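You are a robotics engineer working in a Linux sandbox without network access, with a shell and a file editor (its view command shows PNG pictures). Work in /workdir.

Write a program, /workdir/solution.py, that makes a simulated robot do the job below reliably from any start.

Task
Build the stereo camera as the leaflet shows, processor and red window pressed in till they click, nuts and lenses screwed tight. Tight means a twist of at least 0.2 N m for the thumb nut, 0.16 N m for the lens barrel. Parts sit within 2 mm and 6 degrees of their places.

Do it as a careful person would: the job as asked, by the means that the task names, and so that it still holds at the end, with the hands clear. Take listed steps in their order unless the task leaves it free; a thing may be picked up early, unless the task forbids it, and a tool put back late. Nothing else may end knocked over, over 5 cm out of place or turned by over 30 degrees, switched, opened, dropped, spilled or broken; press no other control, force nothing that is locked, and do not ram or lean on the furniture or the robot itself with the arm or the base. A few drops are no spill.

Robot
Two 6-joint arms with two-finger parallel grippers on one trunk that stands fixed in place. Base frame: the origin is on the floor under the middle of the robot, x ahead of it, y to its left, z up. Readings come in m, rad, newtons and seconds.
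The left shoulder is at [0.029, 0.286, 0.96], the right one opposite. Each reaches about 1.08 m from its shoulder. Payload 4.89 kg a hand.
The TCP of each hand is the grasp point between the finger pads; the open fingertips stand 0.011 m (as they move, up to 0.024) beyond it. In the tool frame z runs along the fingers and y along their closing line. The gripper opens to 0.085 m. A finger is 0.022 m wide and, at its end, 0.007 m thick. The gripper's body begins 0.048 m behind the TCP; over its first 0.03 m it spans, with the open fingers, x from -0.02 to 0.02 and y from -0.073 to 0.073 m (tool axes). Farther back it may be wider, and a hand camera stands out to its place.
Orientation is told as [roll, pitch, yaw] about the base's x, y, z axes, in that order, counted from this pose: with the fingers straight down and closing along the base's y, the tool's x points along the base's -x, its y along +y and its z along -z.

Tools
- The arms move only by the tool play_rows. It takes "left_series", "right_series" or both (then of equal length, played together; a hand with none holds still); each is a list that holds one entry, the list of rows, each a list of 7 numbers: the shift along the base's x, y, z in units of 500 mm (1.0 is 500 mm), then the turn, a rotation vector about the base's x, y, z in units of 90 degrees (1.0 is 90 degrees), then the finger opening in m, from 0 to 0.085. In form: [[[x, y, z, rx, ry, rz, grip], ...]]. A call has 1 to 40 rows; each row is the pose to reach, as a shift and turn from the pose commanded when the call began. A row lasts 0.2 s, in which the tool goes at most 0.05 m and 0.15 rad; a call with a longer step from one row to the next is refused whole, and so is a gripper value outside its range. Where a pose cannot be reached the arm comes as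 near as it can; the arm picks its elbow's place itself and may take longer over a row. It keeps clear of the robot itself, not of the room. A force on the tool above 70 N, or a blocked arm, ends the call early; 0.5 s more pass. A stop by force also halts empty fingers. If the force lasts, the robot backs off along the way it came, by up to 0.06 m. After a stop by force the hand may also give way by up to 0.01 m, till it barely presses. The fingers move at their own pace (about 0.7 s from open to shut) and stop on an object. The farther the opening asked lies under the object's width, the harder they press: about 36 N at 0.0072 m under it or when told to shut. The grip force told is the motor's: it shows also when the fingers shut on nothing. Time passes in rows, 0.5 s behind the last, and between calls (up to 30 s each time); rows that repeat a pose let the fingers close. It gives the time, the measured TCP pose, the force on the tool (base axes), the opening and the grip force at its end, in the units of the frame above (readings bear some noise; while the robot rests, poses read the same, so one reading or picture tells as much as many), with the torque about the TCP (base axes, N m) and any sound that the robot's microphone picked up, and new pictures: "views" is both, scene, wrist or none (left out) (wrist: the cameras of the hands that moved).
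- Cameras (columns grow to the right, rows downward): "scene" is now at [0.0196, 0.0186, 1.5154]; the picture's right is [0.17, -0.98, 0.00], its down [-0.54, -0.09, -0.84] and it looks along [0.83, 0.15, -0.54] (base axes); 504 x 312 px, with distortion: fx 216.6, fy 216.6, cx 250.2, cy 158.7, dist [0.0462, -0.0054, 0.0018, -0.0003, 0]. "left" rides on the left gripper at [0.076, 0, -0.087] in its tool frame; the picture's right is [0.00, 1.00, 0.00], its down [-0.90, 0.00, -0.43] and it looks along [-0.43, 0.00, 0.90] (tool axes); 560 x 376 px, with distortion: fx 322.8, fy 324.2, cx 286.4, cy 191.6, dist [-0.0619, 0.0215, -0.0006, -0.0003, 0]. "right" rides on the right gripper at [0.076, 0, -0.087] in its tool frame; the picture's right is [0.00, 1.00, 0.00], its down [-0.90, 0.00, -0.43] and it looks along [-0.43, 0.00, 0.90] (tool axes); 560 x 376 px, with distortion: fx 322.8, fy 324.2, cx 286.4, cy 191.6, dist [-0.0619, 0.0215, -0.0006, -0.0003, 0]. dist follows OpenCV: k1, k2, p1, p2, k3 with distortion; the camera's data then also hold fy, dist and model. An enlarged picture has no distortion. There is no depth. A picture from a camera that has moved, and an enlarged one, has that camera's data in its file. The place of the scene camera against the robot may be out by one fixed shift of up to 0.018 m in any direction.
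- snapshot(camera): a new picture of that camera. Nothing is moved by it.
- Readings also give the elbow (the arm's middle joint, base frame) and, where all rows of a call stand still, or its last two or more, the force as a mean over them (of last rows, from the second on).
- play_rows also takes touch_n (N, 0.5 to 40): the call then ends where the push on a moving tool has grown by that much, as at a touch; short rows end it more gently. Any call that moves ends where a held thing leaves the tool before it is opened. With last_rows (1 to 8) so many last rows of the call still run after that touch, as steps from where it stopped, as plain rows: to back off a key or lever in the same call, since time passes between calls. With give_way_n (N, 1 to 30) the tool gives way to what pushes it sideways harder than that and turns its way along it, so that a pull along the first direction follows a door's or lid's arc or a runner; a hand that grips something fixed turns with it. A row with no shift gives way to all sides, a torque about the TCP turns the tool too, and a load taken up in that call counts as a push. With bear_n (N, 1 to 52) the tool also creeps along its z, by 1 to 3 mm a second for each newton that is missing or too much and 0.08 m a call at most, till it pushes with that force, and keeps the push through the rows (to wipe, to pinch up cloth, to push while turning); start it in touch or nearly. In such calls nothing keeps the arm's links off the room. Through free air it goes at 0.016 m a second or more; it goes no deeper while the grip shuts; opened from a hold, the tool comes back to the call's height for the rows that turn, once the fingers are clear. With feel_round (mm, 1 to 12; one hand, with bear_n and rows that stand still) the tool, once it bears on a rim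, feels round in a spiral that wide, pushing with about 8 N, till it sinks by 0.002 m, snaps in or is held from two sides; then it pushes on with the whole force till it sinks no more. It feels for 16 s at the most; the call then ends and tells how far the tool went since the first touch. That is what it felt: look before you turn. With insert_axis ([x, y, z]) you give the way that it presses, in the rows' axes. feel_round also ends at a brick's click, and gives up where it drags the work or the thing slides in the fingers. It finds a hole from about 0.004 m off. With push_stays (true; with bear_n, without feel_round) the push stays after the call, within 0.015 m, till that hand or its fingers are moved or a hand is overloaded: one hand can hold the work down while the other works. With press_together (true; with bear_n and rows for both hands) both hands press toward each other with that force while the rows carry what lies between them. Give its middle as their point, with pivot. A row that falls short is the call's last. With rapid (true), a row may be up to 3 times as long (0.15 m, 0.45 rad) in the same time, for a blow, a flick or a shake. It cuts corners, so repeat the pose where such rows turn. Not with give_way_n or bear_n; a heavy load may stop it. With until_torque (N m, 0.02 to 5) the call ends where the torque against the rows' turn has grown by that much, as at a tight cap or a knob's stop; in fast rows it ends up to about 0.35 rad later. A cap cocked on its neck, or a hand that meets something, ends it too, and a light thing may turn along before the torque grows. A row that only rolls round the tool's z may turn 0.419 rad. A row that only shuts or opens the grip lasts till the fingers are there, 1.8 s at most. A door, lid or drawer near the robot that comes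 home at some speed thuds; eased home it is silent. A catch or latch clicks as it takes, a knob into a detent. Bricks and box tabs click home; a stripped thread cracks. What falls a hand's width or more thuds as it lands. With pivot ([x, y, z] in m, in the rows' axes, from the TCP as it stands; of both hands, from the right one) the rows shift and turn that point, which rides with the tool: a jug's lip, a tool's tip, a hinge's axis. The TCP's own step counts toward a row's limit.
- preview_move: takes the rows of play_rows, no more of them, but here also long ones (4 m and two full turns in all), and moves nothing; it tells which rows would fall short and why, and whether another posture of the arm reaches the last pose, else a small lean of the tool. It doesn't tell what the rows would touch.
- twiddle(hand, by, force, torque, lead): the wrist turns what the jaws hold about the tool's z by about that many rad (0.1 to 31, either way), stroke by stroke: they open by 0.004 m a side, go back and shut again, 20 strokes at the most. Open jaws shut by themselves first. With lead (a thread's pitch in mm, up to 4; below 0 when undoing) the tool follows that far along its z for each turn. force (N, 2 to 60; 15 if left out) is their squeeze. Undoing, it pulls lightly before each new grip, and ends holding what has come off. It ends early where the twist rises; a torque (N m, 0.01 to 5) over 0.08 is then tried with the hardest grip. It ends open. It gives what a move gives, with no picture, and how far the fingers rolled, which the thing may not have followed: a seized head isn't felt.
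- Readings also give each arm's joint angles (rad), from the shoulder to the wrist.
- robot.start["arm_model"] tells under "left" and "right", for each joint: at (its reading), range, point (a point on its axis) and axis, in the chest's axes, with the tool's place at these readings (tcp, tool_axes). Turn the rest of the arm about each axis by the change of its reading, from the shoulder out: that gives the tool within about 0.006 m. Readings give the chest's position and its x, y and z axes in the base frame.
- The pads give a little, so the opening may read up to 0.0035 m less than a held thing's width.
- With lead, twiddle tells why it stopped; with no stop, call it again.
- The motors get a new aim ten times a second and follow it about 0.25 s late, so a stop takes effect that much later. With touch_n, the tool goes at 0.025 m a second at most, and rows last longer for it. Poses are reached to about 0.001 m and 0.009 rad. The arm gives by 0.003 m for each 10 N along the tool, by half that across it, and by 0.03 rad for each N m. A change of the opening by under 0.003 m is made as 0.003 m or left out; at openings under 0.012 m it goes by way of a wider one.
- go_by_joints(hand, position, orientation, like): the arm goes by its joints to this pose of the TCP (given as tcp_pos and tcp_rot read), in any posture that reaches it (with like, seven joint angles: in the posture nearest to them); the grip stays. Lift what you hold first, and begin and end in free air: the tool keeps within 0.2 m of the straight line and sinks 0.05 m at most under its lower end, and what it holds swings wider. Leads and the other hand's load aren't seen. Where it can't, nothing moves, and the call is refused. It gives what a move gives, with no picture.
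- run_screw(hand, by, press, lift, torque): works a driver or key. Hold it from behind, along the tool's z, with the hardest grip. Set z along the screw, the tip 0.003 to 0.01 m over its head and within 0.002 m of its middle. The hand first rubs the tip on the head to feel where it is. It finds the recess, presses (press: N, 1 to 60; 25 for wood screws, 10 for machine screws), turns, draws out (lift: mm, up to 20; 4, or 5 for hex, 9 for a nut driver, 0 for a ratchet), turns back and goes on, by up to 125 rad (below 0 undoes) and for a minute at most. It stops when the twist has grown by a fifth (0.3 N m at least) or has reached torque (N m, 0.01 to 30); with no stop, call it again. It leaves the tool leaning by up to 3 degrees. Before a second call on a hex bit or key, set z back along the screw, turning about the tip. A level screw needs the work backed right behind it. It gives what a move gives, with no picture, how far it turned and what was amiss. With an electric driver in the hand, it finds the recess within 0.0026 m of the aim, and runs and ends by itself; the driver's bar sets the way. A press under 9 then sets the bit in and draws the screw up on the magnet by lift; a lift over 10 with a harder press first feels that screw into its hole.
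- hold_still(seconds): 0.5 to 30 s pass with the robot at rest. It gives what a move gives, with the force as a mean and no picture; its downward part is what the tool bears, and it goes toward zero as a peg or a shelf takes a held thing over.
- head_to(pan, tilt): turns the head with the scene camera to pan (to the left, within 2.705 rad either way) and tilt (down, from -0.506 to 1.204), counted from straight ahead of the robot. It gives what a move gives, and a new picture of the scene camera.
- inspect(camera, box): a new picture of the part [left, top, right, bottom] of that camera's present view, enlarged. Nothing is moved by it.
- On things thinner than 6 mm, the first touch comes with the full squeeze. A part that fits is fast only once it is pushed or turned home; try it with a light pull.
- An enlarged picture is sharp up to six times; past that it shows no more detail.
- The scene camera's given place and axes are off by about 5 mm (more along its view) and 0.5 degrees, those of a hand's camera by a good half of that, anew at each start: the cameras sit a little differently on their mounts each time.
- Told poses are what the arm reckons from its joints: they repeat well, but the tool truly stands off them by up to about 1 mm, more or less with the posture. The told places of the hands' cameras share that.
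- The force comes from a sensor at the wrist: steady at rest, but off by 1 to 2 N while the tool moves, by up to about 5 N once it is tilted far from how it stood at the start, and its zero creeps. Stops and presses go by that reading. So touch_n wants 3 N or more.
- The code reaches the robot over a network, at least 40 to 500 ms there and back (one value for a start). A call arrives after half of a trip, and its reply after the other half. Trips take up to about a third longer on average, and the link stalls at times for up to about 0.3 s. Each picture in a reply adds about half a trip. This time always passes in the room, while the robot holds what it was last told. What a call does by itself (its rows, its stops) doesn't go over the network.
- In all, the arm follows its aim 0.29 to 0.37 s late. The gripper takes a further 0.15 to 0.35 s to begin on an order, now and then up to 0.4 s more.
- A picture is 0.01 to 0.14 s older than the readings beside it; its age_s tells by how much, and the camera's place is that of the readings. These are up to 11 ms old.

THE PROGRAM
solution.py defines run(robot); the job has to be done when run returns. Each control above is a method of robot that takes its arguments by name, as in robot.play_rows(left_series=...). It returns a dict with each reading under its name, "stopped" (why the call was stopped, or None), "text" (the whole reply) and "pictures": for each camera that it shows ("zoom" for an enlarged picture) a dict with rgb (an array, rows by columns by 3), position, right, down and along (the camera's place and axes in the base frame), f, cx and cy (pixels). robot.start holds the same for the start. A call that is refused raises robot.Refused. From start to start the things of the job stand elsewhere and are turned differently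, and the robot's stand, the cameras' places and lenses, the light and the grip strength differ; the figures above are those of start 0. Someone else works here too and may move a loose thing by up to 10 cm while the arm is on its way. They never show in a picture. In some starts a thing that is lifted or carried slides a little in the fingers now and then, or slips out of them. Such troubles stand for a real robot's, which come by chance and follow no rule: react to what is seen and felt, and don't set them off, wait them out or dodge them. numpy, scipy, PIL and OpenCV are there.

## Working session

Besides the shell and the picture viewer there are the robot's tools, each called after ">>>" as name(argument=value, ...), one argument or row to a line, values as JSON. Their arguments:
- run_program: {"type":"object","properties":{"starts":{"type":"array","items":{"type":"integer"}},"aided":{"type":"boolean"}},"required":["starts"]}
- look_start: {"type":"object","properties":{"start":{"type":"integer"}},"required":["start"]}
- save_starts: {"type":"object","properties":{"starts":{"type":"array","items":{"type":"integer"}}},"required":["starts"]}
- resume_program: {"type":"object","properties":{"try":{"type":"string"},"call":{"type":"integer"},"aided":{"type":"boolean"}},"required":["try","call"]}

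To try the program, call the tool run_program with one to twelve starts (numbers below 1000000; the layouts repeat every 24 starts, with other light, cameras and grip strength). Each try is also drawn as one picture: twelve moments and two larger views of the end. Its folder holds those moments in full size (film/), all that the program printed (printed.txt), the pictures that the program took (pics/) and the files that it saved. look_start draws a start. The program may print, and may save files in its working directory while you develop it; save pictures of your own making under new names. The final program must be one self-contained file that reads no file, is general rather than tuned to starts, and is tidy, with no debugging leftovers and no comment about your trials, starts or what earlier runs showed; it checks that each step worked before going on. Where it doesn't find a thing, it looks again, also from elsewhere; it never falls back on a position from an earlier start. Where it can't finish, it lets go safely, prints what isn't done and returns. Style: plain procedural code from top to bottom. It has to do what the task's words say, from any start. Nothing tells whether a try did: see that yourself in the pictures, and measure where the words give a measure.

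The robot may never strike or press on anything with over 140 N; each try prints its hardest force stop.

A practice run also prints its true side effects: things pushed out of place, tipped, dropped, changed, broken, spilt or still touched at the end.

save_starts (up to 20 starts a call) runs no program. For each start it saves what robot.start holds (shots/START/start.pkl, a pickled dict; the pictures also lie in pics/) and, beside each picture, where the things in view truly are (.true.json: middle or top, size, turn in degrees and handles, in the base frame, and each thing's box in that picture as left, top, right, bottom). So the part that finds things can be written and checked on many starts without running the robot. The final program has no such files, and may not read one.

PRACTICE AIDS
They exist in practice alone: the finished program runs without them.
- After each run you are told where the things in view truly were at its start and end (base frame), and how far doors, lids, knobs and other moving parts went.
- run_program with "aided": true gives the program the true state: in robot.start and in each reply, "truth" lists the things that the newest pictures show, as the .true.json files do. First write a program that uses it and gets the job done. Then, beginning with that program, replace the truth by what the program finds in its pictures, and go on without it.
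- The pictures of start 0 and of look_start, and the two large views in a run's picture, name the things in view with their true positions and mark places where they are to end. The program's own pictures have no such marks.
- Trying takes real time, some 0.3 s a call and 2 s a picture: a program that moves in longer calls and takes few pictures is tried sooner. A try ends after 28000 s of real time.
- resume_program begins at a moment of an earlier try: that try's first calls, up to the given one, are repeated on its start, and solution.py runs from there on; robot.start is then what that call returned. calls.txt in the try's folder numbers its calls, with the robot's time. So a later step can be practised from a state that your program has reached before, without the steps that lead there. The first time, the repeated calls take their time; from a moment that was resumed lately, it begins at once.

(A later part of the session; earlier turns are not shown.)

```bash
cd /workdir && cat src/50_plan.py
```

```text
# ---------------------------------------------------------------- Choosing hand, hold and place

FINGER_ROOM = 16        # how much wider than a part the fingers come down around it
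RELEASE_ROOM = 6        # and how much wider they open to let go of it
HIGHEST = TABLE + 130   # the TCP has to get this high over any place that it works at


@cache
def hand_points(opening):
    boxes = finger_boxes(opening)
    return np.vstack([box_points(boxes[:2], 4), box_points(boxes[2:], 8), box_points(BODY_BOXES, 15)])


def gaps(points, solids):
    """How far each solid lies from the nearest of the points."""
    return heights_over(solids, points).max(1).min(1)


def stretch_left(hand, point, turned=DOWN):
    """How far the arm stays short of its full stretch with the tool over the point."""
    return posture(hand, frame((*point[:2], HIGHEST) - turned[:3, 3]) @ turned)[0]


def strain(hand, pose, opening, solids):
    """How awkward a pose of the tool is: infinite where the arm can't take it or the hand would touch something."""
    slack, _, roll = posture(hand, pose)
    slack = min(slack, stretch_left(hand, pose[:3, 3], pose))
    if slack < 4 or abs(roll) > 2.85:
        return np.inf
    points = carry(pose, hand_points(opening))
    points = points[points[:, 2] < max(TABLE + 85, points[:, 2].min() + 1)]
    room = gaps(points, solids[gaps(pose[None, :3, 3], solids) < norm(points - pose[:3, 3], axis=1).max() + 12])
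    if np.any(room < 0.5) or points[:, 2].min() < TABLE + 1:
        return np.inf
    return 0.5 * abs(roll) + 20 / slack + np.sum(6 / (room[room < 12] + 2) - 6 / 14)


def cheapest(ways):
    """The possible ones of these ways, by the cost that each begins with."""
    return sorted((way for way in ways if way[0] < np.inf), key=lambda way: way[0])


def holds(kind, pitch, roll):
    """The poses of the tool, in the part's frame, with which it can hold the upright part. To reach farther
    it can lean about its closing line (pitch) and across it (roll)."""
    model = PARTS[kind]
    leaning = 4 + 4 * np.sin(abs(pitch)) + (model["width"] / 2 + 2) * np.sin(abs(roll))
    fingertip = frame((-7 * np.sign(pitch), 0, tip_reach(model["width"]))) @ DOWN
    return [frame((x, 0, leaning if pitch or roll else model["grip_at"]), yaw * Z)
            @ frame(turn=roll * X) @ frame(turn=pitch * Y) @ fingertip
            for yaw in model["grip_yaws"] for x in ((0, -25, 25) if model["long"] else (0,))]


def takes(thing, start, room=FINGER_ROOM, leans=((0, 0),)):
    """The ways to take the thing at the start, the least awkward first: (cost, hand, hold)."""
    solids, opening = solids_around(thing), PARTS[thing["kind"]]["width"] + room
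    return cheapest((strain(hand, start @ hold, opening, solids) + 4 * abs(pitch) + 8 * abs(roll)
                     + 0.04 * abs(carry(hold, 22 * Z)[0]), hand, hold)
                    for pitch, roll in leans for hold in holds(thing["kind"], pitch, roll) for hand in SIDES)


def leaning_takes(thing):
    rolls = (0, 0.15, -0.15, 0.3, -0.3) if thing["kind"] in ("cover", "processor") else (0,)
    return takes(thing, thing["pose"], leans=[(pitch, roll) for pitch in grid([0.61], 0.15)[:, 0] for roll in rolls])


def alike(kind, pose):
    """The poses in which the part is the same as in this one."""
    return [pose @ frame(turn=turn * Z) for turn in np.arange(0, 2 * pi - 0.01, PARTS[kind]["period"] or pi / 12)]


def direct_way(thing, start, goal):
    """The least awkward way to take the thing from start to goal in one upright hold: (cost, hand, hold, goal)."""
    model, solids, ways = PARTS[thing["kind"]], solids_around(thing), []
    options = takes(thing, start)
    for side in SIDES:
        for cost, hand, hold in [option for option in options if option[1] == side][:24 if model["period"] else 3]:
            ways += [(cost + strain(hand, end @ hold, model["width"] + RELEASE_ROOM, solids)
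                      + 0.15 * abs(coordinates(hand, end @ hold) - coordinates(hand, start @ hold))[6], hand, hold, end)
                     for end in alike(thing["kind"], goal)]
    return min(ways, key=lambda way: way[0], default=(np.inf, None, None, None))


def room_map(thing, turned):
    """For each cell of the map: how much bare table there would be around the thing there, turned as in this pose."""
    bare, footprint = bench["bare"].copy(), np.zeros((31, 31), np.uint8)
    for other in things:
        if other is not thing:
            block_out(bare, other)
    corners = PARTS[thing["kind"]]["corners"] @ turned[:2, :3].T
    cv2.fillConvexPoly(footprint, cv2.convexHull(np.round(15 + corners / CELL).astype(np.int32)), 1)
    return cv2.erode(CELL * (cv2.distanceTransform(bare, cv2.DIST_L2, 5) - 1), footprint, borderValue=0)


def free_spots(thing, toward):
    """Poses in which the thing would stand free on the table, the roomiest and least out of the way first."""
    places, spots = CELLS[::2, ::2].reshape(-1, 3), []
    detour = norm(places - thing["pose"][:3, 3], axis=1) + 1.2 * norm(places - toward, axis=1)
    for turn in grid([pi / 2], pi / 12)[:, 0] if PARTS[thing["kind"]]["period"] else [0]:
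        yaw = yaw_of(thing["pose"]) + turn
        room = room_map(thing, frame(turn=yaw * Z))[::2, ::2].ravel()
        spots += [(way / 100 + 60 / gap + abs(turn), place, yaw)
                  for way, gap, place in zip(detour, room, places) if gap > 12]
    return (frame(place, yaw * Z) for _, place, yaw in cheapest(spots))


def stopover(thing, hand, hold, toward, suits=lambda spot: True):
    """A free spot where this hold can set the thing down and that suits what is to come, if there is one."""
    solids, opening = solids_around(thing), PARTS[thing["kind"]]["width"] + FINGER_ROOM
    spots = (spot for spot in free_spots(thing, toward)
             if stretch_left(hand, spot[:3, 3]) > 20 and suits(spot) and strain(hand, spot @ hold, opening, solids) < 4)
    return next(spots, None)


def grip_lines(kind, tilt):
    """Where to hold a part that is to be put down at this tilt: the tool's yaws, the solid that the pads meet
    and points along the middle of it. The processor stays lying only on a long side, so it is laid by its ends."""
    model = PARTS[kind]
    if kind == "processor" and abs(tilt) > 1:
        return (0, pi), model["solids"][1], grid((10, 0, 0), 1) + Z
    yaws = np.arange(4) * pi / 2 if kind == "processor" else model["grip_yaws"]
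    return yaws, model["solids"][0], np.outer(np.arange(*ends_of(model["solids"][0])) + 0.5, Z)


def turning_holds(thing, tilt):
    """The holds that can take a fallen part as it lies and put it down at this tilt from upright, with the
    fingertips clear of what is under it both times: (cost, hold, width, the part's pose over the new spot)."""
    model, floor = PARTS[thing["kind"]], hull(thing)[:, 2].min()
    yaws, solid, core = grip_lines(thing["kind"], tilt)
    for yaw in yaws:
        turned = frame(turn=yaw * Z)
        width, tips = width_of(solid, turned[:3, 1]), carry(turned, grid((12, 0, 20), 1.5) + 15 * Z)
        laid = frame(turn=tilt * Y) @ inv(turned) @ frame(-model["height"] / 2 * Z)
        laid = raised(laid, -carry(laid, model["corners"])[:, 2].min())
        for lean in grid([1.16], 0.115)[:, 0]:
            fingers = turned @ frame(turn=(lean - tilt) * Y)
            slope, steepness = (thing["pose"] @ fingers)[2, 1:3]
            if steepness < 0.4 or abs(slope) > 0.5:
                continue
            on_pad = (core - tips[:, None]) @ fingers[:3, :3]
            contact = np.sum((np.abs(on_pad[..., 0]) < 9.5) & (on_pad[..., 2] > 1.5), 1)
            merit = np.minimum(contact, 12) - 0.1 * np.abs(on_pad[..., 0].mean(1))
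            corners = tips[:, None] + carry(fingers, grid((1, 1, 0), 1) * (11, width / 2 + 14, 0))
            merit *= (abs(tilt) > 1 or corners[..., 2].min(1) > 2.5) & (carry(laid, corners)[..., 2].min(1) > 1.5)
            height = carry(thing["pose"], corners)[..., 2].min(1) - floor
            for best in {np.argmax(merit * (height > margin)) for margin in (1.5, 3.5, 6, 11)}:
                if merit[best] > 3.5 and height[best] > 1.5:
                    cost = 30 / merit[best] + lean ** 2 + np.arccos(min(steepness, 1)) ** 2 + 6 * abs(slope)
                    hold = frame(tips[best]) @ fingers @ frame(tip_reach(width) * Z) @ DOWN
                    yield cost + 6 * abs(tilt), hold, width, laid


def way_up(thing):
    """How to put a fallen part down upright, or at least nearer to that, if there is a way: (hand, hold, width,
    room, new pose). It is put down with the hand leaning sideways, so that the wrist keeps clear of the table."""
    lying, solids = np.arccos(min(thing["pose"][2, 2], 1)), solids_around(thing)
    for tilts in ((0, 0.25, -0.25), (1.72, -1.72), (pi,))[:1 + (lying > 0.6) + (lying > 2.2)]:
        options = [option for tilt in tilts for option in turning_holds(thing, tilt)]
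        for room in (FINGER_ROOM, FINGER_ROOM / 2, FINGER_ROOM / 4):
            ways = cheapest((cost + strain(hand, thing["pose"] @ hold, width + room, solids), hand, hold, width, laid)
                            for cost, hold, width, laid in options for hand in SIDES)
            for _, hand, hold, width, laid in ways[:4]:
                for yaw in (pi / 2, -pi / 2):
                    stand_in = dict(thing, pose=frame(thing["pose"][:3, 3], yaw * Z))
                    spot = stopover(stand_in, hand, laid @ hold, (720, 240 * SIDES[hand], TABLE))
                    if spot is not None:
                        return hand, hold, width, room, spot @ laid
    return None


# ---------------------------------------------------------------- Getting about

def route(hand, goal):
    """The poses of the tool from here to the goal that take its load round other things rather than over them."""
    load, ends = hands[hand]["load"], [aim(hand), goal]
    if not load:
        return ends
    first, last = (end @ hands[hand]["in_hand"] for end in ends)
    tight = np.minimum(room_map(load, first), room_map(load, last)) < 5
    nodes = [cell for cell in CELLS[::4, ::4][~tight[::4, ::4]]
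             if all(stretch_left(hand, cell, end) > 40 for end in ends)]
    nodes = np.array([first[:3, 3], last[:3, 3], *nodes])[:, :2]
    cells = cells_at(np.linspace(nodes[:, None], nodes, 40))
    lengths = norm(nodes[:, None] - nodes, axis=2) * (1 + 10 * tight[cells[..., 1], cells[..., 0]].mean(0))
    before, path = shortest_path(lengths + 60, indices=0, return_predecessors=True)[1], [1]
    while path[0]:
        path.insert(0, before[path[0]])
    covered = np.cumsum(norm(np.diff(nodes[path], axis=0), axis=1))
    start, end = (coordinates(hand, pose) for pose in ends)
    for node, share in zip(path[1:-1], covered / (covered[-1] + 1e-9)):
        aside = nodes[node] - nodes[0] - share * (nodes[1] - nodes[0])
        ends.insert(-1, frame((*aside, 0)) @ pose_at(start + share * (end - start)))
    return ends


def clear_height(hand, stations):
    """The height of the TCP at which the hand and its load pass over all that is near the way through these poses."""
    load, leaning = hands[hand]["load"], max(station[2, 2] for station in stations) > -0.99
    way = np.concatenate([np.linspace(a[:3, 3], b[:3, 3], 30) for a, b in zip(stations, stations[1:] + stations[-1:])])
    reach = max(160 if leaning else 70, PARTS[load["kind"]]["radius"] + 45 if load else 0)
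    top = max([TABLE + 10] + [hull(thing)[:, 2].max() for thing in things
                              if thing is not load and distance_to(thing, way) < reach])
    if not load:
        return top + 55
    corners = carry(hands[hand]["in_hand"], PARTS[load["kind"]]["corners"])
    return top + (28 if leaning else 12) - min((corners @ station[2, :3]).min() for station in stations)


def go(hand, goal, pace=45):
    """A move through free air, which nothing should stop."""
    if not move(hand, goal, pace):
        raise Setback(f"the {hand} arm was stopped: {bench['readings']['stopped']}")


def cross(hand, goal):
    """Goes up, across and down to the goal."""
    stations, pace = route(hand, goal), 18 if hands[hand]["load"] else 45
    level = clear_height(hand, stations)
    for index, station in enumerate(stations):
        if station[2, 3] < level - 1 or 0 < index < len(stations) - 1:
            go(hand, raised(station, max(0, level - station[2, 3])), pace)
    go(hand, goal, pace)


def park(hand):
    cross(hand, frame((470, 430 * SIDES[hand], TABLE + 230)) @ DOWN)
    hands[hand]["out"] = False


def travel(hand, goal):
    """Crosses to the goal once the other arm has made room."""
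    for other in SIDES:
        if other != hand and hands[other]["out"]:
            park(other)
    hands[hand]["out"] = True
    cross(hand, goal)


def rise_over(hand, x, y, height=260, yaw=0):
    """Takes the camera high over this place; far places are looked at from nearer by, with the hand leaning."""
    place = frame((np.clip(x, 600, 820), np.clip(y, -520, 520), TABLE + height), -0.25 * (x > 780) * Y)
    travel(hand, place @ frame(turn=yaw * Z) @ DOWN)
    if hands[hand]["opening"] < 85:
        set_fingers(hand, 85)


def hand_for(pose):
    return "left" if pose[1, 3] > 0 else "right"


# ---------------------------------------------------------------- Searching

def seek(kind, place):
    """Looks from three sides for a part that may lie anyhow around the place, and notes it if it is there."""
    hand, (x, y), views = hand_for(place), place[:2, 3], []
    for yaw in (-1.7, 0, 1.7):
        rise_over(hand, x - 25 * np.cos(yaw), y - 25 * np.sin(yaw), 170, yaw)
        views.append(zoom(hand, (x, y, TABLE + 15), max(80, 1.2 * PARTS[kind]["radius"])))
    thing = make_out(kind, views, place)
    if thing is None:
        return
    thing["pose"] = raised(thing["pose"], max(0, TABLE - hull(thing)[:, 2].min()))
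    if thing["pose"][2, 2] > 0.99:
        seat = inv(bench["work"]) @ thing["pose"] if "work" in bench else None
        if height_of(thing) < 3:
            thing["pose"] = upright(thing["pose"], TABLE)
        elif seat is not None and any(is_in_place(kind, seat, step) for step in STEPS):
            thing["seat"] = upright(seat, seat[2, 3])
    things.append(thing)


def is_in_place(kind, seat, step):
    """Whether a part in this pose on the back plate sits as the step would put it."""
    period = PARTS[kind]["period"]
    turn = wrap(yaw_of(seat) * 2 * pi / period) * period / (2 * pi) if period else 0
    return (step["kind"] == kind and norm(seat[:2, 3] - (step["x"], 0)) < 2 and abs(turn) < 0.1
            and step["home"] - 2 < seat[2, 3] < step["rest"] + 1.5)


def scan(hand, x, y, height=260, wanted=None):
    """Looks at the table from over this place. While a part of the wanted kind is missing, whatever lies
    there and is no upright part is looked at closely."""
    rise_over(hand, x, y, height)
    for place in look_around(hand):
        if wanted and missing(wanted):
            seek(wanted, place)


def survey(shift=0, wanted=None):
    """Looks over the whole table within reach, or until a part of the wanted kind is found."""
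    for hand in sorted(SIDES, key=lambda hand: not hands[hand]["out"]):
        for x, y in ((660, 400), (660, 230), (660, 70), (810, 70), (810, 230), (810, 400)):
            if not loose(wanted):
                scan(hand, x - shift / 4, SIDES[hand] * y + shift, 260 + abs(shift) / 2, wanted)


def hunt(kind, last):
    """Looks for a part around the pose in which it was lost. What seems to stand just there is looked at closely."""
    scan(hand_for(last), last[0, 3] - 60, last[1, 3], wanted=kind)
    for thing in loose(kind):
        if norm((thing["pose"] - last)[:2, 3]) < 6 and not fallen(thing):
            forget(thing)
    if missing(kind):
        seek(kind, last)
```

>>> run_program(
  starts=[48,52,55,58,74,80],
  aided=true,
)

```text
start 48: the program ran to its end; ended at 1106 s after 612 calls; force stops 0; side effects: none; picture: runs/043_start48/film.png
truly, at the start (base frame, m): back plate middle [0.843, 0.053, 0.752], turned -71.0 degrees; sensor board middle [0.708, 0.435, 0.747], turned 56.0 degrees; filter cell middle [0.609, 0.216, 0.747], turned 58.0 degrees; sensor board middle [0.803, -0.384, 0.747], turned -23.0 degrees; filter cell middle [0.737, -0.378, 0.747], turned -157.0 degrees; dot projector middle [0.911, -0.151, 0.752], turned -105.0 degrees; front cover middle [0.698, 0.088, 0.757], turned -102.0 degrees; processor module middle [0.805, 0.39, 0.749], turned 160.0 degrees; thumb nut middle [0.827, 0.305, 0.747], turned 25.0 degrees; thumb nut middle [0.701, -0.217, 0.747], turned -169.0 degrees; projector window middle [0.774, -0.156, 0.748], turned 9.0 degrees; lens barrel middle [0.919, 0.302, 0.756], turned -31.0 degrees; lens barrel middle [0.984, -0.024, 0.756], turned 130.0 degrees
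truly, at the end (base frame, m): back plate middle [0.817, 0.084, 0.752], turned -100.0 degrees; front cover middle [0.816, 0.084, 0.767], turned -100.0 degrees; thumb nut middle [0.836, 0.195, 0.762], turned 0.0 degrees; thumb nut middle [0.797, -0.027, 0.762], turned -151.0 degrees; projector window middle [0.813, 0.066, 0.786], turned 58.0 degrees; lens barrel middle [0.807, 0.029, 0.796], turned -34.0 degrees; lens barrel middle [0.826, 0.138, 0.796], turned 140.0 degrees
The stereo camera is built.

start 52: the program ran to its end; ended at 1126 s after 599 calls; force stops 0; side effects: none; picture: runs/043_start52/film.png
truly, at the start (base frame, m): back plate middle [0.798, 0.115, 0.752], turned -96.0 degrees; sensor board middle [0.689, 0.239, 0.747], turned 164.0 degrees; filter cell middle [0.724, 0.182, 0.747], turned 113.0 degrees; sensor board middle [0.658, -0.148, 0.747], turned -152.0 degrees; filter cell middle [0.892, -0.193, 0.747], turned -105.0 degrees; dot projector middle [0.617, 0.035, 0.752], turned -36.0 degrees; front cover middle [0.919, 0.263, 0.757], turned 77.0 degrees; processor module middle [0.632, 0.467, 0.749], turned 15.0 degrees; thumb nut middle [0.737, 0.302, 0.747], turned 31.0 degrees; thumb nut middle [0.737, -0.152, 0.747], turned -162.0 degrees; projector window middle [0.784, -0.105, 0.748], turned 137.0 degrees; lens barrel middle [0.798, 0.306, 0.756], turned 54.0 degrees; lens barrel middle [0.922, 0.01, 0.756], turned 143.0 degrees
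truly, at the end (base frame, m): back plate middle [0.793, 0.119, 0.752], turned -105.0 degrees; front cover middle [0.793, 0.118, 0.767], turned -105.0 degrees; thumb nut middle [0.822, 0.228, 0.762], turned 0.0 degrees; thumb nut middle [0.764, 0.01, 0.762], turned -155.0 degrees; projector window middle [0.788, 0.101, 0.786], turned 77.0 degrees; lens barrel middle [0.779, 0.065, 0.796], turned 45.0 degrees; lens barrel middle [0.807, 0.172, 0.796], turned 148.0 degrees
The stereo camera is built.

start 55: the program ran to its end; ended at 1083 s after 586 calls; force stops 0; side effects: none; picture: runs/043_start55/film.png
truly, at the start (base frame, m): back plate middle [0.728, 0.208, 0.752], turned -179.0 degrees; sensor board middle [0.738, 0.369, 0.747], turned -111.0 degrees; filter cell middle [0.74, 0.109, 0.747], turned 162.0 degrees; sensor board middle [0.698, -0.272, 0.747], turned 66.0 degrees; filter cell middle [0.646, 0.06, 0.747], turned -109.0 degrees; dot projector middle [0.713, -0.116, 0.752], turned -82.0 degrees; front cover middle [0.915, 0.145, 0.757], turned -90.0 degrees; processor module middle [0.864, 0.31, 0.749], turned 118.0 degrees; thumb nut middle [0.79, 0.045, 0.747], turned 95.0 degrees; thumb nut middle [0.853, 0.099, 0.747], turned -170.0 degrees; projector window middle [0.781, -0.162, 0.748], turned 100.0 degrees; lens barrel middle [1.018, 0.104, 0.756], turned 47.0 degrees; lens barrel middle [0.926, -0.053, 0.756], turned -30.0 degrees
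truly, at the end (base frame, m): back plate middle [0.723, 0.226, 0.752], turned -178.0 degrees; front cover middle [0.723, 0.226, 0.767], turned -178.0 degrees; thumb nut middle [0.61, 0.222, 0.762], turned 75.0 degrees; thumb nut middle [0.836, 0.23, 0.762], turned 174.0 degrees; projector window middle [0.705, 0.225, 0.786], turned 92.0 degrees; lens barrel middle [0.668, 0.223, 0.796], turned 54.0 degrees; lens barrel middle [0.778, 0.228, 0.796], turned -20.0 degrees
Setback: the sensor board is not where it was
The stereo camera is built.

start 58: the program ran to its end; ended at 1768 s after 843 calls; force stops 0; side effects: none; picture: runs/043_start58/film.png
truly, at the start (base frame, m): back plate middle [0.815, 0.171, 0.752], turned -79.0 degrees; sensor board middle [0.634, 0.364, 0.747], turned 169.0 degrees; filter cell middle [0.928, 0.246, 0.747], turned -26.0 degrees; sensor board middle [0.919, -0.203, 0.747], turned -161.0 degrees; filter cell middle [0.642, 0.025, 0.747], turned 67.0 degrees; dot projector middle [0.762, -0.289, 0.752], turned -68.0 degrees; front cover middle [0.996, -0.021, 0.757], turned 92.0 degrees; processor module middle [0.685, 0.128, 0.749], turned 140.0 degrees; thumb nut middle [0.932, 0.161, 0.747], turned -136.0 degrees; thumb nut middle [0.793, -0.135, 0.747], turned -124.0 degrees; lens barrel middle [0.795, 0.458, 0.756], turned -75.0 degrees; lens barrel middle [0.772, -0.01, 0.756], turned 162.0 degrees
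truly, at the end (base frame, m): back plate middle [0.813, 0.171, 0.752], turned -80.0 degrees; sensor board middle [0.822, 0.118, 0.759], turned 100.0 degrees; filter cell middle [0.804, 0.226, 0.768], turned -33.0 degrees; sensor board middle [0.804, 0.226, 0.759], turned 99.0 degrees; filter cell middle [0.822, 0.118, 0.768], turned 61.0 degrees; front cover middle [0.7, 0.18, 0.757], turned -83.0 degrees; processor module middle [0.81, 0.19, 0.762], turned 100.0 degrees; thumb nut middle [0.932, 0.161, 0.747], turned -136.0 degrees; thumb nut middle [0.793, -0.135, 0.747], turned -124.0 degrees; lens barrel middle [0.795, 0.458, 0.756], turned -75.0 degrees; lens barrel middle [0.772, -0.01, 0.756], turned 162.0 degrees
Setback: the processor slipped out of the fingers
Setback: the dot projector slipped out of the fingers
Setback: the sensor board has slid in the fingers
Setback: the front cover does not go into its place
Setback: the front cover does not go into its place
Setback: the front cover does not go into its place
Setback: the front cover has slid in the fingers
Setback: the front cover does not sit right
Setback: the front cover does not go into its place
Setback: the front cover does not sit right
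Setback: the front cover does not go into its place
Not done: front cover, thumb nut, thumb nut, red window, lens barrel, lens barrel

start 74: the program ran to its end; ended at 1033 s after 555 calls; force stops 0; side effects: none; picture: runs/043_start74/film.png
truly, at the start (base frame, m): back plate middle [0.776, 0.258, 0.752], turned 79.0 degrees; sensor board middle [0.678, 0.325, 0.747], turned 118.0 degrees; filter cell middle [0.707, 0.445, 0.747], turned 59.0 degrees; sensor board middle [0.647, -0.24, 0.747], turned 7.0 degrees; filter cell middle [0.654, 0.175, 0.747], turned -49.0 degrees; dot projector middle [0.726, -0.173, 0.752], turned -31.0 degrees; front cover middle [0.911, 0.097, 0.757], turned 88.0 degrees; processor module middle [0.857, 0.429, 0.749], turned -100.0 degrees; thumb nut middle [0.911, 0.327, 0.747], turned 56.0 degrees; thumb nut middle [0.762, -0.217, 0.747], turned 82.0 degrees; projector window middle [0.711, -0.001, 0.748], turned -56.0 degrees; lens barrel middle [0.92, 0.434, 0.756], turned -161.0 degrees; lens barrel middle [0.647, 0.048, 0.756], turned -138.0 degrees
truly, at the end (base frame, m): back plate middle [0.779, 0.256, 0.752], turned 71.0 degrees; front cover middle [0.78, 0.256, 0.767], turned 71.0 degrees; thumb nut middle [0.815, 0.363, 0.762], turned 76.0 degrees; thumb nut middle [0.743, 0.149, 0.762], turned 92.0 degrees; projector window middle [0.785, 0.273, 0.786], turned 21.0 degrees; lens barrel middle [0.762, 0.204, 0.796], turned -175.0 degrees; lens barrel middle [0.797, 0.308, 0.796], turned -120.0 degrees
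Setback: the filter cell has slid in the fingers
The stereo camera is built.

start 80: the program ran to its end; ended at 1202 s after 647 calls; force stops 0; side effects: none; picture: runs/043_start80/film.png
truly, at the start (base frame, m): back plate middle [0.792, 0.059, 0.752], turned 88.0 degrees; sensor board middle [0.796, 0.304, 0.747], turned 91.0 degrees; filter cell middle [0.782, 0.248, 0.747], turned -80.0 degrees; sensor board middle [0.712, 0.049, 0.747], turned -76.0 degrees; filter cell middle [0.932, -0.123, 0.747], turned 160.0 degrees; dot projector middle [0.761, -0.114, 0.752], turned -24.0 degrees; front cover middle [0.965, 0.091, 0.757], turned -69.0 degrees; processor module middle [0.897, 0.279, 0.749], turned 116.0 degrees; thumb nut middle [0.86, 0.164, 0.747], turned 69.0 degrees; thumb nut middle [0.873, -0.124, 0.747], turned -145.0 degrees; projector window middle [0.817, -0.293, 0.748], turned 47.0 degrees; lens barrel middle [0.77, 0.415, 0.756], turned 31.0 degrees; lens barrel middle [0.714, -0.063, 0.756], turned 150.0 degrees
truly, at the end (base frame, m): back plate middle [0.79, 0.057, 0.752], turned 85.0 degrees; filter cell middle [0.787, 0.003, 0.768], turned 155.0 degrees; front cover middle [0.79, 0.057, 0.767], turned 86.0 degrees; thumb nut middle [0.799, 0.17, 0.762], turned 42.0 degrees; thumb nut middle [0.781, -0.056, 0.762], turned -123.0 degrees; projector window middle [0.792, 0.074, 0.786], turned 119.0 degrees; lens barrel middle [0.795, 0.111, 0.796], turned -1.0 degrees; lens barrel middle [0.786, 0.002, 0.796], turned -179.0 degrees
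Setback: the processor slipped out of the fingers
Setback: the lens barrel has slid in the fingers
The stereo camera is built.
```

```bash
cd /workdir && python3 dev/tight.py 043; grep -n "STROKE" runs/043_start48/trace.txt | cut -c1-150; cat dev/tr.sh; grep -n "set_down\|=== step" runs/043_start48/trace.txt | head -5
```

```text
043_start48 g 30 nut   18 T---- [783, 782, 779, 779, 779] | nut   16 -T-T [780, 780, 781, 779] | lens   -6 TT   | lens   -5 TT  
043_start52 g 30 nut   23 T---- [786, 783, 779, 779, 779] | nut   18 T--T [785, 783, 779, 779] | lens   -5 TT   | lens   -6 TT  
043_start55 g 44 nut   22 TT  [786, 785] | nut   19 TT  [786, 786] | lens   -3 TT   | lens   -7 TT  
043_start58 g 0 
043_start74 g 34 nut   21 TT  [786, 784] | nut   15 TT  [786, 785] | lens   -7 TT   | lens   -3 TT  
043_start80 g 28 nut   22 T---- [785, 783, 779, 779, 779] | nut   20 T---- [786, 783, 779, 779, 779] | lens   -3 TT   | lens   -5 TT  
168:[ 519 c314] STROKE nut 0.1 True (322.0, -101.0)
170:[ 530 c319] STROKE nut 0.22 True (314.0, -101.0)
172:[ 539 c324] STROKE nut 0.32 False (312.0, -101.0)
174:[ 549 c329] STROKE nut 0.32 False (310.0, -101.0)
176:[ 559 c334] STROKE nut 0.32 False (309.0, -101.0)
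178:[ 569 c339] STROKE nut 0.32 False (308.0, -101.0)
204:[ 701 c402] STROKE nut 0.1 True (108.0, -101.0)
206:[ 715 c407] STROKE nut 0.22 False (102.0, -101.0)
208:[ 722 c412] STROKE nut 0.22 True (101.0, -101.0)
210:[ 731 c417] STROKE nut 0.32 False (100.0, -101.0)
212:[ 740 c422] STROKE nut 0.32 True (99.0, -101.0)
255:[ 911 c511] STROKE lens 0.1 True (74.0, -100.0)
257:[ 918 c516] STROKE lens 0.18 True (73.0, -100.0)
259:[ 925 c521] STROKE lens 0.28 True (66.0, -100.0)
290:[1074 c592] STROKE lens 0.1 True (257.0, -100.0)
292:[1083 c597] STROKE lens 0.18 True (249.0, -100.0)
294:[1092 c602] STROKE lens 0.28 True (240.0, -100.0)
#!/bin/bash
# tr.sh RUN : compact trace
sed -E 's/row [0-9]+ \([a-z]+ hand\): the torque grew by the amount asked; the commanded[a-z ]*/TRIG/; s/row [0-9]+ \([a-z]+ hand\): the force on the tool changed by as much as was( a| as| ask)? */TOUCH /; s/, \[0.[0-9]+, 0.[0-9]+, 0.7[0-9]+\]//g; s/\(.front co., [0-9.-]+\), //; s/array//g; s/  +/ /g; s/([0-9]\.[0-9]{2})[0-9]+/\1/g' /workdir/runs/$1/trace.txt | cut -c1-${W:-200}
39:[  70 c57] set_down ('left', array([820.,  80.]), '-101')
42:[  83 c63] === step 0 processor -19
61:[ 134 c97] === step 1 projector 18
74:[ 171 c120] === step 2 board 55
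88:[ 207 c143] === step 3 board -55
```

```bash
cd /workdir && awk '/=== step 0/{p=1} /=== step 2/{p=0} p' runs/043_start58/trace.txt | cut -c1-260
```

```text
[  65 c49] === step 0 processor -19
[  65 c49] pick ('left', 'processor', array([685.22, 129.41]), 'lean 0.00', 'posture', array([173.41,  -0.24,   1.11]))
[  70 c52]    see 16 processor share 0.99 n 105 d [ 0.54 -0.69  0.16] [-0.04 -0.07 -0.02] at [685.19 128.54 740.16]
[  75 c56]    see 17 processor share 0.78 n 41 d [-0.06 -0.09  0.08] [ 0.02  0.01 -0.  ] at [685.08 128.52 740.24]
[  75 c56]    route [[685, 129], [720, 340], [880, 340], [880, 220], [851, 198]]
[  84 c59]       left {} p [810.2 340.2 807.7] F [0.1 0.  0.3] T [ 0.   -0.01  0.  ] gap 0.0/19 row 7 (left hand): the held thing left the tool; the commanded pose i  load [-166.85   26.49   35.81] roll 0.40
[  84 c59] let_go p [810.2 340.2 807.7] F [0.1 0.  0.3] T [ 0.   -0.01  0.  ] gap 0.0/19 row 7 (left hand): the held thing left the tool; the commanded pose i  load [-166.85   26.49   35.81]
[  86 c60] forget processor [810.21 340.16 776.03]
[  86 c60] >>> Setback: the processor slipped out of the fingers
[  86 c60] take_stock 
[  91 c64]    see 18 plate share 0.96 n 348 d [ 0.02 -0.96  0.03] [ 0.12  0.03 -0.06] at [814.98 171.15 740.03]
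[  94 c65] look_around ('left', array([ 750. ,  340.4, 1000.4]))
[  94 c67]   blob 19 [765. 339.] 40 -> processor [768.3  339.54] -59 [('processor', 0.92), ('processor', 0.92), ('nut', 0.28)]
[  94 c67]    truth [('back plat', 815, 171, 752, -79, 0), ('sensor bo', 634, 364, 747, 169, 0), ('filter ce', 928, 246, 747, -26, 0), ('sensor bo', 919, -203, 747, -161, 0), ('filter ce', 642, 25, 747, 67, 0), ('dot proje', 762, -289, 752, -68, 0), ('front co
[  94 c67] === step 0 processor -19
[  94 c67] pick ('left', 'processor', array([768.3 , 339.54]), 'lean 0.00', 'posture', array([173.84,   0.08,   0.46]))
[ 100 c70]    see 20 processor share 1.00 n 105 d [-0.23 -0.18  0.22] [-0.03 -0.02 -0.  ] at [768.03 339.65 740.22]
[ 105 c74]    see 21 processor share 1.00 n 41 d [0.03 0.07 0.11] [ 0.04 -0.    0.27] at [768.1  339.66 740.33]
[ 105 c74]    route [[768, 340], [880, 340], [880, 220], [851, 197]]
[ 116 c79]    see 22 plate share 1.00 n 251 d [-0.07  0.78  0.47] [ 0.01 -0.04  0.07] at [815.73 171.36 740.47]
[ 116 c80]    see 23 processor share 1.00 n 40 d [-0.01 -0.1   0.22] [0.23 0.01 0.  ] at [851.26 197.61 776.55]
[ 122 c84]    see 24 processor share 1.00 n 40 d [-0.01 -0.05  0.2 ] [0.23 0.02 0.  ] at [811.96 189.88 759.73]
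[ 124 c85] let_go p [812.3 189.7 785.8] F [0.3 0.  0.3] T [0.01 0.05 0.  ] gap 15.9/25   load [-18.76  -0.06  13.57]
[ 126 c86] confirm ('processor', 13.1)
[ 129 c89]    see 25 plate share 1.00 n 262 d [ 0.23 -0.17  0.26] [ 0.2  -0.03  0.  ] at [815.61 171.1  740.26]
[ 129 c90]    see 26 processor share 1.00 n 52 d [0.24 0.47 0.11] [-0.2  -0.01 -0.02] at [812.47 189.61 753.47]
[ 129 c90]    truth [('back plat', 815, 171, 752, -79, 0), ('sensor bo', 634, 364, 747, 169, 0), ('filter ce', 928, 246, 747, -26, 0), ('sensor bo', 919, -203, 747, -161, 0), ('filter ce', 642, 25, 747, 67, 0), ('dot proje', 762, -289, 752, -68, 0), ('front co
[ 136 c93]       left {'touch_n': 3} p [812.1 190.  796.1] F [ 0.7 -0.4  1.8] T [0.08 0.11 0.  ] gap 0.0/15 row 10 (left hand): the force on the tool changed by as much as was a   roll 0.31
[ 139 c94]       left {'bear_n': 20} p [812.3 190.  794.7] F [-4.7  1.2 19.9] T [0.06 0.27 0.01] gap 0.0/16  snap  roll 0.31
[ 140 c95] confirm ('processor', 12)
[ 144 c98]    see 27 plate share 1.00 n 275 d [-0.15  0.22  0.14] [ 0.15 -0.05 -0.02] at [815.8  171.29 740.14]
[ 144 c99]    see 28 processor share 1.00 n 52 d [-0.09  0.33  0.09] [-0.21 -0.01 -0.04] at [812.48 190.11 752.21]
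[ 144 c99]    truth [('back plat', 815, 171, 752, -79, 0), ('sensor bo', 634, 364, 747, 169, 0), ('filter ce', 928, 246, 747, -26, 0), ('sensor bo', 919, -203, 747, -161, 0), ('filter ce', 642, 25, 747, 67, 0), ('dot proje', 762, -289, 752, -68, 0), ('front co
[ 144 c99] === step 1 projector 18
[ 144 c99] pick ('right', 'projector', array([ 762.74, -288.48]), 'lean 0.00', 'posture', array([176.03,  -0.  ,   0.  ]))
[ 154 c104]    see 29 projector share 1.00 n 54 d [-0.3  -0.79 -0.02] [0.04 0.01 0.  ] at [ 762.44 -289.27  739.98]
[ 160 c108]    see 30 projector share 0.92 n 46 d [0.1  0.25 0.05] [0.02 0.06 0.  ] at [ 762.54 -289.02  740.03]
[ 160 c108] set_down ('right', array([720.,  80.]), '-0')
[ 167 c110]       right {} p [727.5  17.6 819. ] F [ 0.2  0.1 -0.6] T [-0.02  0.02  0.  ] gap 0.0/20 row 20 (right hand): the held thing left the tool; the commanded pose  load [ 134.33 -115.8    45.17] roll -0.41
[ 167 c110] let_go p [727.5  17.6 819. ] F [ 0.2  0.1 -0.6] T [-0.02  0.02  0.  ] gap 0.0/20 row 20 (right hand): the held thing left the tool; the commanded pose  load [ 134.33 -115.8    45.17]
[ 169 c111] forget projector [727.41  17.48 785.13]
[ 169 c111] >>> Setback: the dot projector slipped out of the fingers
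[ 169 c111] take_stock 
[ 180 c116]    see 31 plate share 0.96 n 312 d [ 0.17 -0.68  0.02] [ 0.13  0.01 -0.1 ] at [815.16 170.99 740.02]
[ 183 c117] look_around ('left', array([667.4,  17.6, 999.5]))
[ 183 c119]   blob 32 [729.  -7.] 27 -> None None None [('nut', 0.27), ('lens', 0.24), ('window', 0.15)]
[ 183 c119]    odd [[729.0, -7.0]]
[ 183 c119]    truth [('back plat', 815, 171, 752, -79, 0), ('sensor bo', 634, 364, 747, 169, 0), ('filter ce', 928, 246, 747, -26, 0), ('sensor bo', 919, -203, 747, -161, 0), ('filter ce', 642, 25, 747, 67, 0), ('front cov', 996, -21, 757, 92, 0), ('thumb nut
[ 204 c127]   make_out 33 projector [729.  -7.] 7s - *(0.60 t85 [730.  -7. 747.])
[ 204 c127]    truth [('dot proje', 730, -6, 747, 1, 90)]
[ 204 c127] way_up projector right tilt 85 -> 0 tool z [-0.01  0.44 -0.9 ] [-0.   -0.86 -0.51] opening (np.float64(14.0), 8.0) spot [ 720. -240.  740.] 1s
[ 221 c132] set_down ('right', array([ 720., -240.]), '-90')
[ 221 c132]    route [[730, -17], [640, -31], [720, -220]]
[ 236 c137]       right {'touch_n': 4} p [ 719.9 -220.4  765.5] F [ 3.  -0.4  2.2] T [ 0.27  0.17 -0.26] gap 14.0/25 row 11 (right hand): the force on the tool changed by as much as was   load [ 385.83 -170.36    1.3 ] roll 0.92
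[ 236 c137] let_go p [ 719.9 -220.4  765.5] F [ 3.  -0.4  2.2] T [ 0.27  0.17 -0.26] gap 14.0/25 row 11 (right hand): the force on the tool changed by as much as was   load [ 385.83 -170.36    1.3 ]
[ 239 c139] forget projector [ 720.23 -239.95  740.  ]
[ 249 c142] look_around ('right', array([ 660.5, -239.8,  999.7]))
[ 249 c144]   blob 36 [ 722. -239.] 24 -> None None None [('projector', 0.63), ('lens', 0.26), ('filter', 0.24)]
[ 249 c144]    odd [[722.0, -239.0]]
[ 249 c144]    truth [('back plat', 815, 171, 752, -79, 0), ('sensor bo', 634, 364, 747, 169, 0), ('filter ce', 928, 246, 747, -26, 0), ('sensor bo', 919, -203, 747, -161, 0), ('filter ce', 642, 25, 747, 67, 0), ('front cov', 996, -21, 757, 92, 0), ('thumb nut
[ 264 c150]   make_out 37 projector [ 722. -239.] 9s - *(0.66 t179 [ 720. -240.  752.])
[ 264 c150]    truth [('dot proje', 720, -240, 752, 77, 180)]
[ 264 c150] way_up projector right tilt 179 -> 99 tool z [ 0.38 -0.01 -0.92] [-0.   -0.86 -0.51] opening (np.float64(14.0), 16) spot [ 780.   -288.13  750.49] 4s
[ 289 c155] set_down ('right', array([ 780.  , -288.13]), '-90')
[ 303 c159]       right {'touch_n': 4} p [ 779.8 -282.6  763.3] F [3.  0.5 2. ] T [ 0.18  0.18 -0.28] gap 13.6/25 row 12 (right hand): the force on the tool changed by as much as was   load [ 444.39 -121.04   10.49] roll 1.05
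[ 303 c159] let_go p [ 779.8 -282.6  763.3] F [3.  0.5 2. ] T [ 0.18  0.18 -0.28] gap 13.6/25 row 12 (right hand): the force on the tool changed by as much as was   load [ 444.39 -121.04   10.49]
[ 305 c160] forget projector [ 779.64 -288.23  750.19]
[ 306 c161] forget projector [ 779.64 -288.23  750.19]
[ 315 c164] look_around ('right', array([ 719.5, -288.4,  999.8]))
[ 315 c166]   blob 40 [ 778. -299.] 28 -> None None None [('nut', 0.33), ('lens', 0.32), ('board', 0.23)]
[ 315 c166]    odd [[778.0, -299.0]]
[ 315 c166]    truth [('back plat', 815, 171, 752, -79, 0), ('sensor bo', 634, 364, 747, 169, 0), ('filter ce', 928, 246, 747, -26, 0), ('sensor bo', 919, -203, 747, -161, 0), ('filter ce', 642, 25, 747, 67, 0), ('front cov', 996, -21, 757, 92, 0), ('thumb nut
[ 331 c172]   make_out 41 projector [ 778. -299.] 8s - *(0.66 t87 [ 780. -299.  747.])
[ 331 c172]    truth [('dot proje', 780, -299, 747, 180, 90)]
[ 331 c172] way_up projector right tilt 87 -> 0 tool z [-0.01  0.81 -0.58] [ 0.    0.54 -0.84] opening (np.float64(14.0), 16) spot [ 720. -240.  740.] 1s
[ 356 c177] set_down ('right', array([ 720., -240.]), '90')
[ 370 c181]       right {'touch_n': 4} p [ 720.7 -255.5  771.5] F [-0.6  0.2  0.2] T [-0.05 -0.02 -0.06] gap 13.6/25 row 11 (right hand): the force on the tool changed by as much as was   load [ 385.41 -170.14    1.16] roll 1.76
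[ 370 c181] let_go p [ 720.7 -255.5  771.5] F [-0.6  0.2  0.2] T [-0.05 -0.02 -0.06] gap 13.6/25 row 11 (right hand): the force on the tool changed by as much as was   load [ 385.41 -170.14    1.16]
[ 374 c183] forget projector [ 720.38 -239.5   740.  ]
[ 382 c186] look_around ('right', array([ 660.5, -239.5, 1000. ]))
[ 382 c188]   blob 44 [ 722. -239.] 24 -> projector [ 721.45 -238.79] -0 [('projector', 1.0), ('filter', 0.36), ('lens', 0.27)]
[ 382 c188]    truth [('back plat', 815, 171, 752, -79, 0), ('sensor bo', 634, 364, 747, 169, 0), ('filter ce', 928, 246, 747, -26, 0), ('sensor bo', 919, -203, 747, -161, 0), ('filter ce', 642, 25, 747, 67, 0), ('front cov', 996, -21, 757, 92, 0), ('thumb nut
[ 382 c188] forget projector [ 721.45 -238.79  739.94]
[ 397 c194]   make_out 45 projector [ 720. -240.] 8s *(0.72 t1 [ 721. -239.  752.]) (0.60 t179 [ 721. -239.  752.])
[ 397 c194]    truth [('dot proje', 721, -239, 752, 11, 0)]
[ 397 c194] === step 1 projector 18
[ 397 c194] pick ('right', 'projector', array([ 720.87, -239.69]), 'lean 0.00', 'posture', array([176.2 ,   0.07,  -0.07]))
[ 412 c197]    see 48 projector share 1.00 n 53 d [ 0.55  0.43 -0.01] [0.04 0.   0.  ] at [ 721.43 -239.26  739.99]
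[ 418 c201]    see 49 projector share 0.96 n 46 d [ 0.2  -0.38  0.05] [ 0.    0.05 -0.  ] at [ 721.63 -239.64  740.03]
[ 418 c201] set_down ('right', array([700., -80.]), '-0')
[ 427 c205]       right {'touch_n': 4} p [699.9 -80.  776.3] F [0.7 0.4 0.7] T [-0.03  0.11  0.02] gap 13.6/25 row 11 (right hand): the force on the tool changed by as much as was   load [ 224.89 -160.08    2.7 ] roll -0.30
[ 427 c205] let_go p [699.9 -80.  776.3] F [0.7 0.4 0.7] T [-0.03  0.11  0.02] gap 13.6/25 row 11 (right hand): the force on the tool changed by as much as was   load [ 224.89 -160.08    2.7 ]
[ 431 c207] pick ('left', 'projector', array([700.13, -79.94]), 'lean 0.00', 'posture', array([113.6 ,  -0.5 ,  -0.03]))
[ 442 c212]    see 50 projector share 1.00 n 54 d [-0.38  0.01  0.02] [0.03 0.02 0.  ] at [699.74 -79.93 740.02]
[ 447 c216]    see 51 projector share 0.96 n 46 d [ 0.17 -0.16  0.03] [0.03 0.01 0.  ] at [699.91 -80.09 740.05]
[ 447 c216]    route [[700, -80], [760, 100], [823, 129]]
[ 457 c221]    see 52 plate share 1.00 n 135 d [-0.21  0.43  0.05] [ 0.31 -0.03  0.06] at [815.55 171.28 740.05]
[ 457 c222]    see 53 projector share 0.96 n 46 d [-0.03  0.01  0.05] [ 0.02  0.01 -0.  ] at [823.7  128.67 782.  ]
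[ 463 c226]    see 54 projector share 0.96 n 46 d [0.01 0.02 0.04] [ 0.05 -0.04  0.  ] at [818.93 153.74 760.39]
[ 467 c227]       left {'touch_n': 4} p [819.1 153.7 784.2] F [ 0.1 -0.7  1.7] T [0.09 0.01 0.02] gap 14.0/25 row 12 (left hand): the force on the tool changed by as much as was a  load [18.24  0.38 10.09] roll -1.21
[ 467 c227] let_go p [819.1 153.7 784.2] F [ 0.1 -0.7  1.7] T [0.09 0.01 0.02] gap 14.0/25 row 12 (left hand): the force on the tool changed by as much as was a  load [18.24  0.38 10.09]
[ 469 c228] confirm ('projector', 10)
[ 473 c231]    see 55 plate share 1.00 n 203 d [-0.03  0.02  0.12] [ 0.19 -0.06 -0.02] at [815.56 171.32 740.12]
[ 473 c232]    see 56 projector share 1.00 n 38 d [0.27 0.14 0.01] [-0.02  0.05  0.  ] at [819.2  153.53 750.14]
[ 473 c232]    truth [('back plat', 815, 171, 752, -79, 0), ('sensor bo', 634, 364, 747, 169, 0), ('filter ce', 928, 246, 747, -26, 0), ('sensor bo', 919, -203, 747, -161, 0), ('filter ce', 642, 25, 747, 67, 0), ('front cov', 996, -21, 757, 92, 0), ('thumb nut
```

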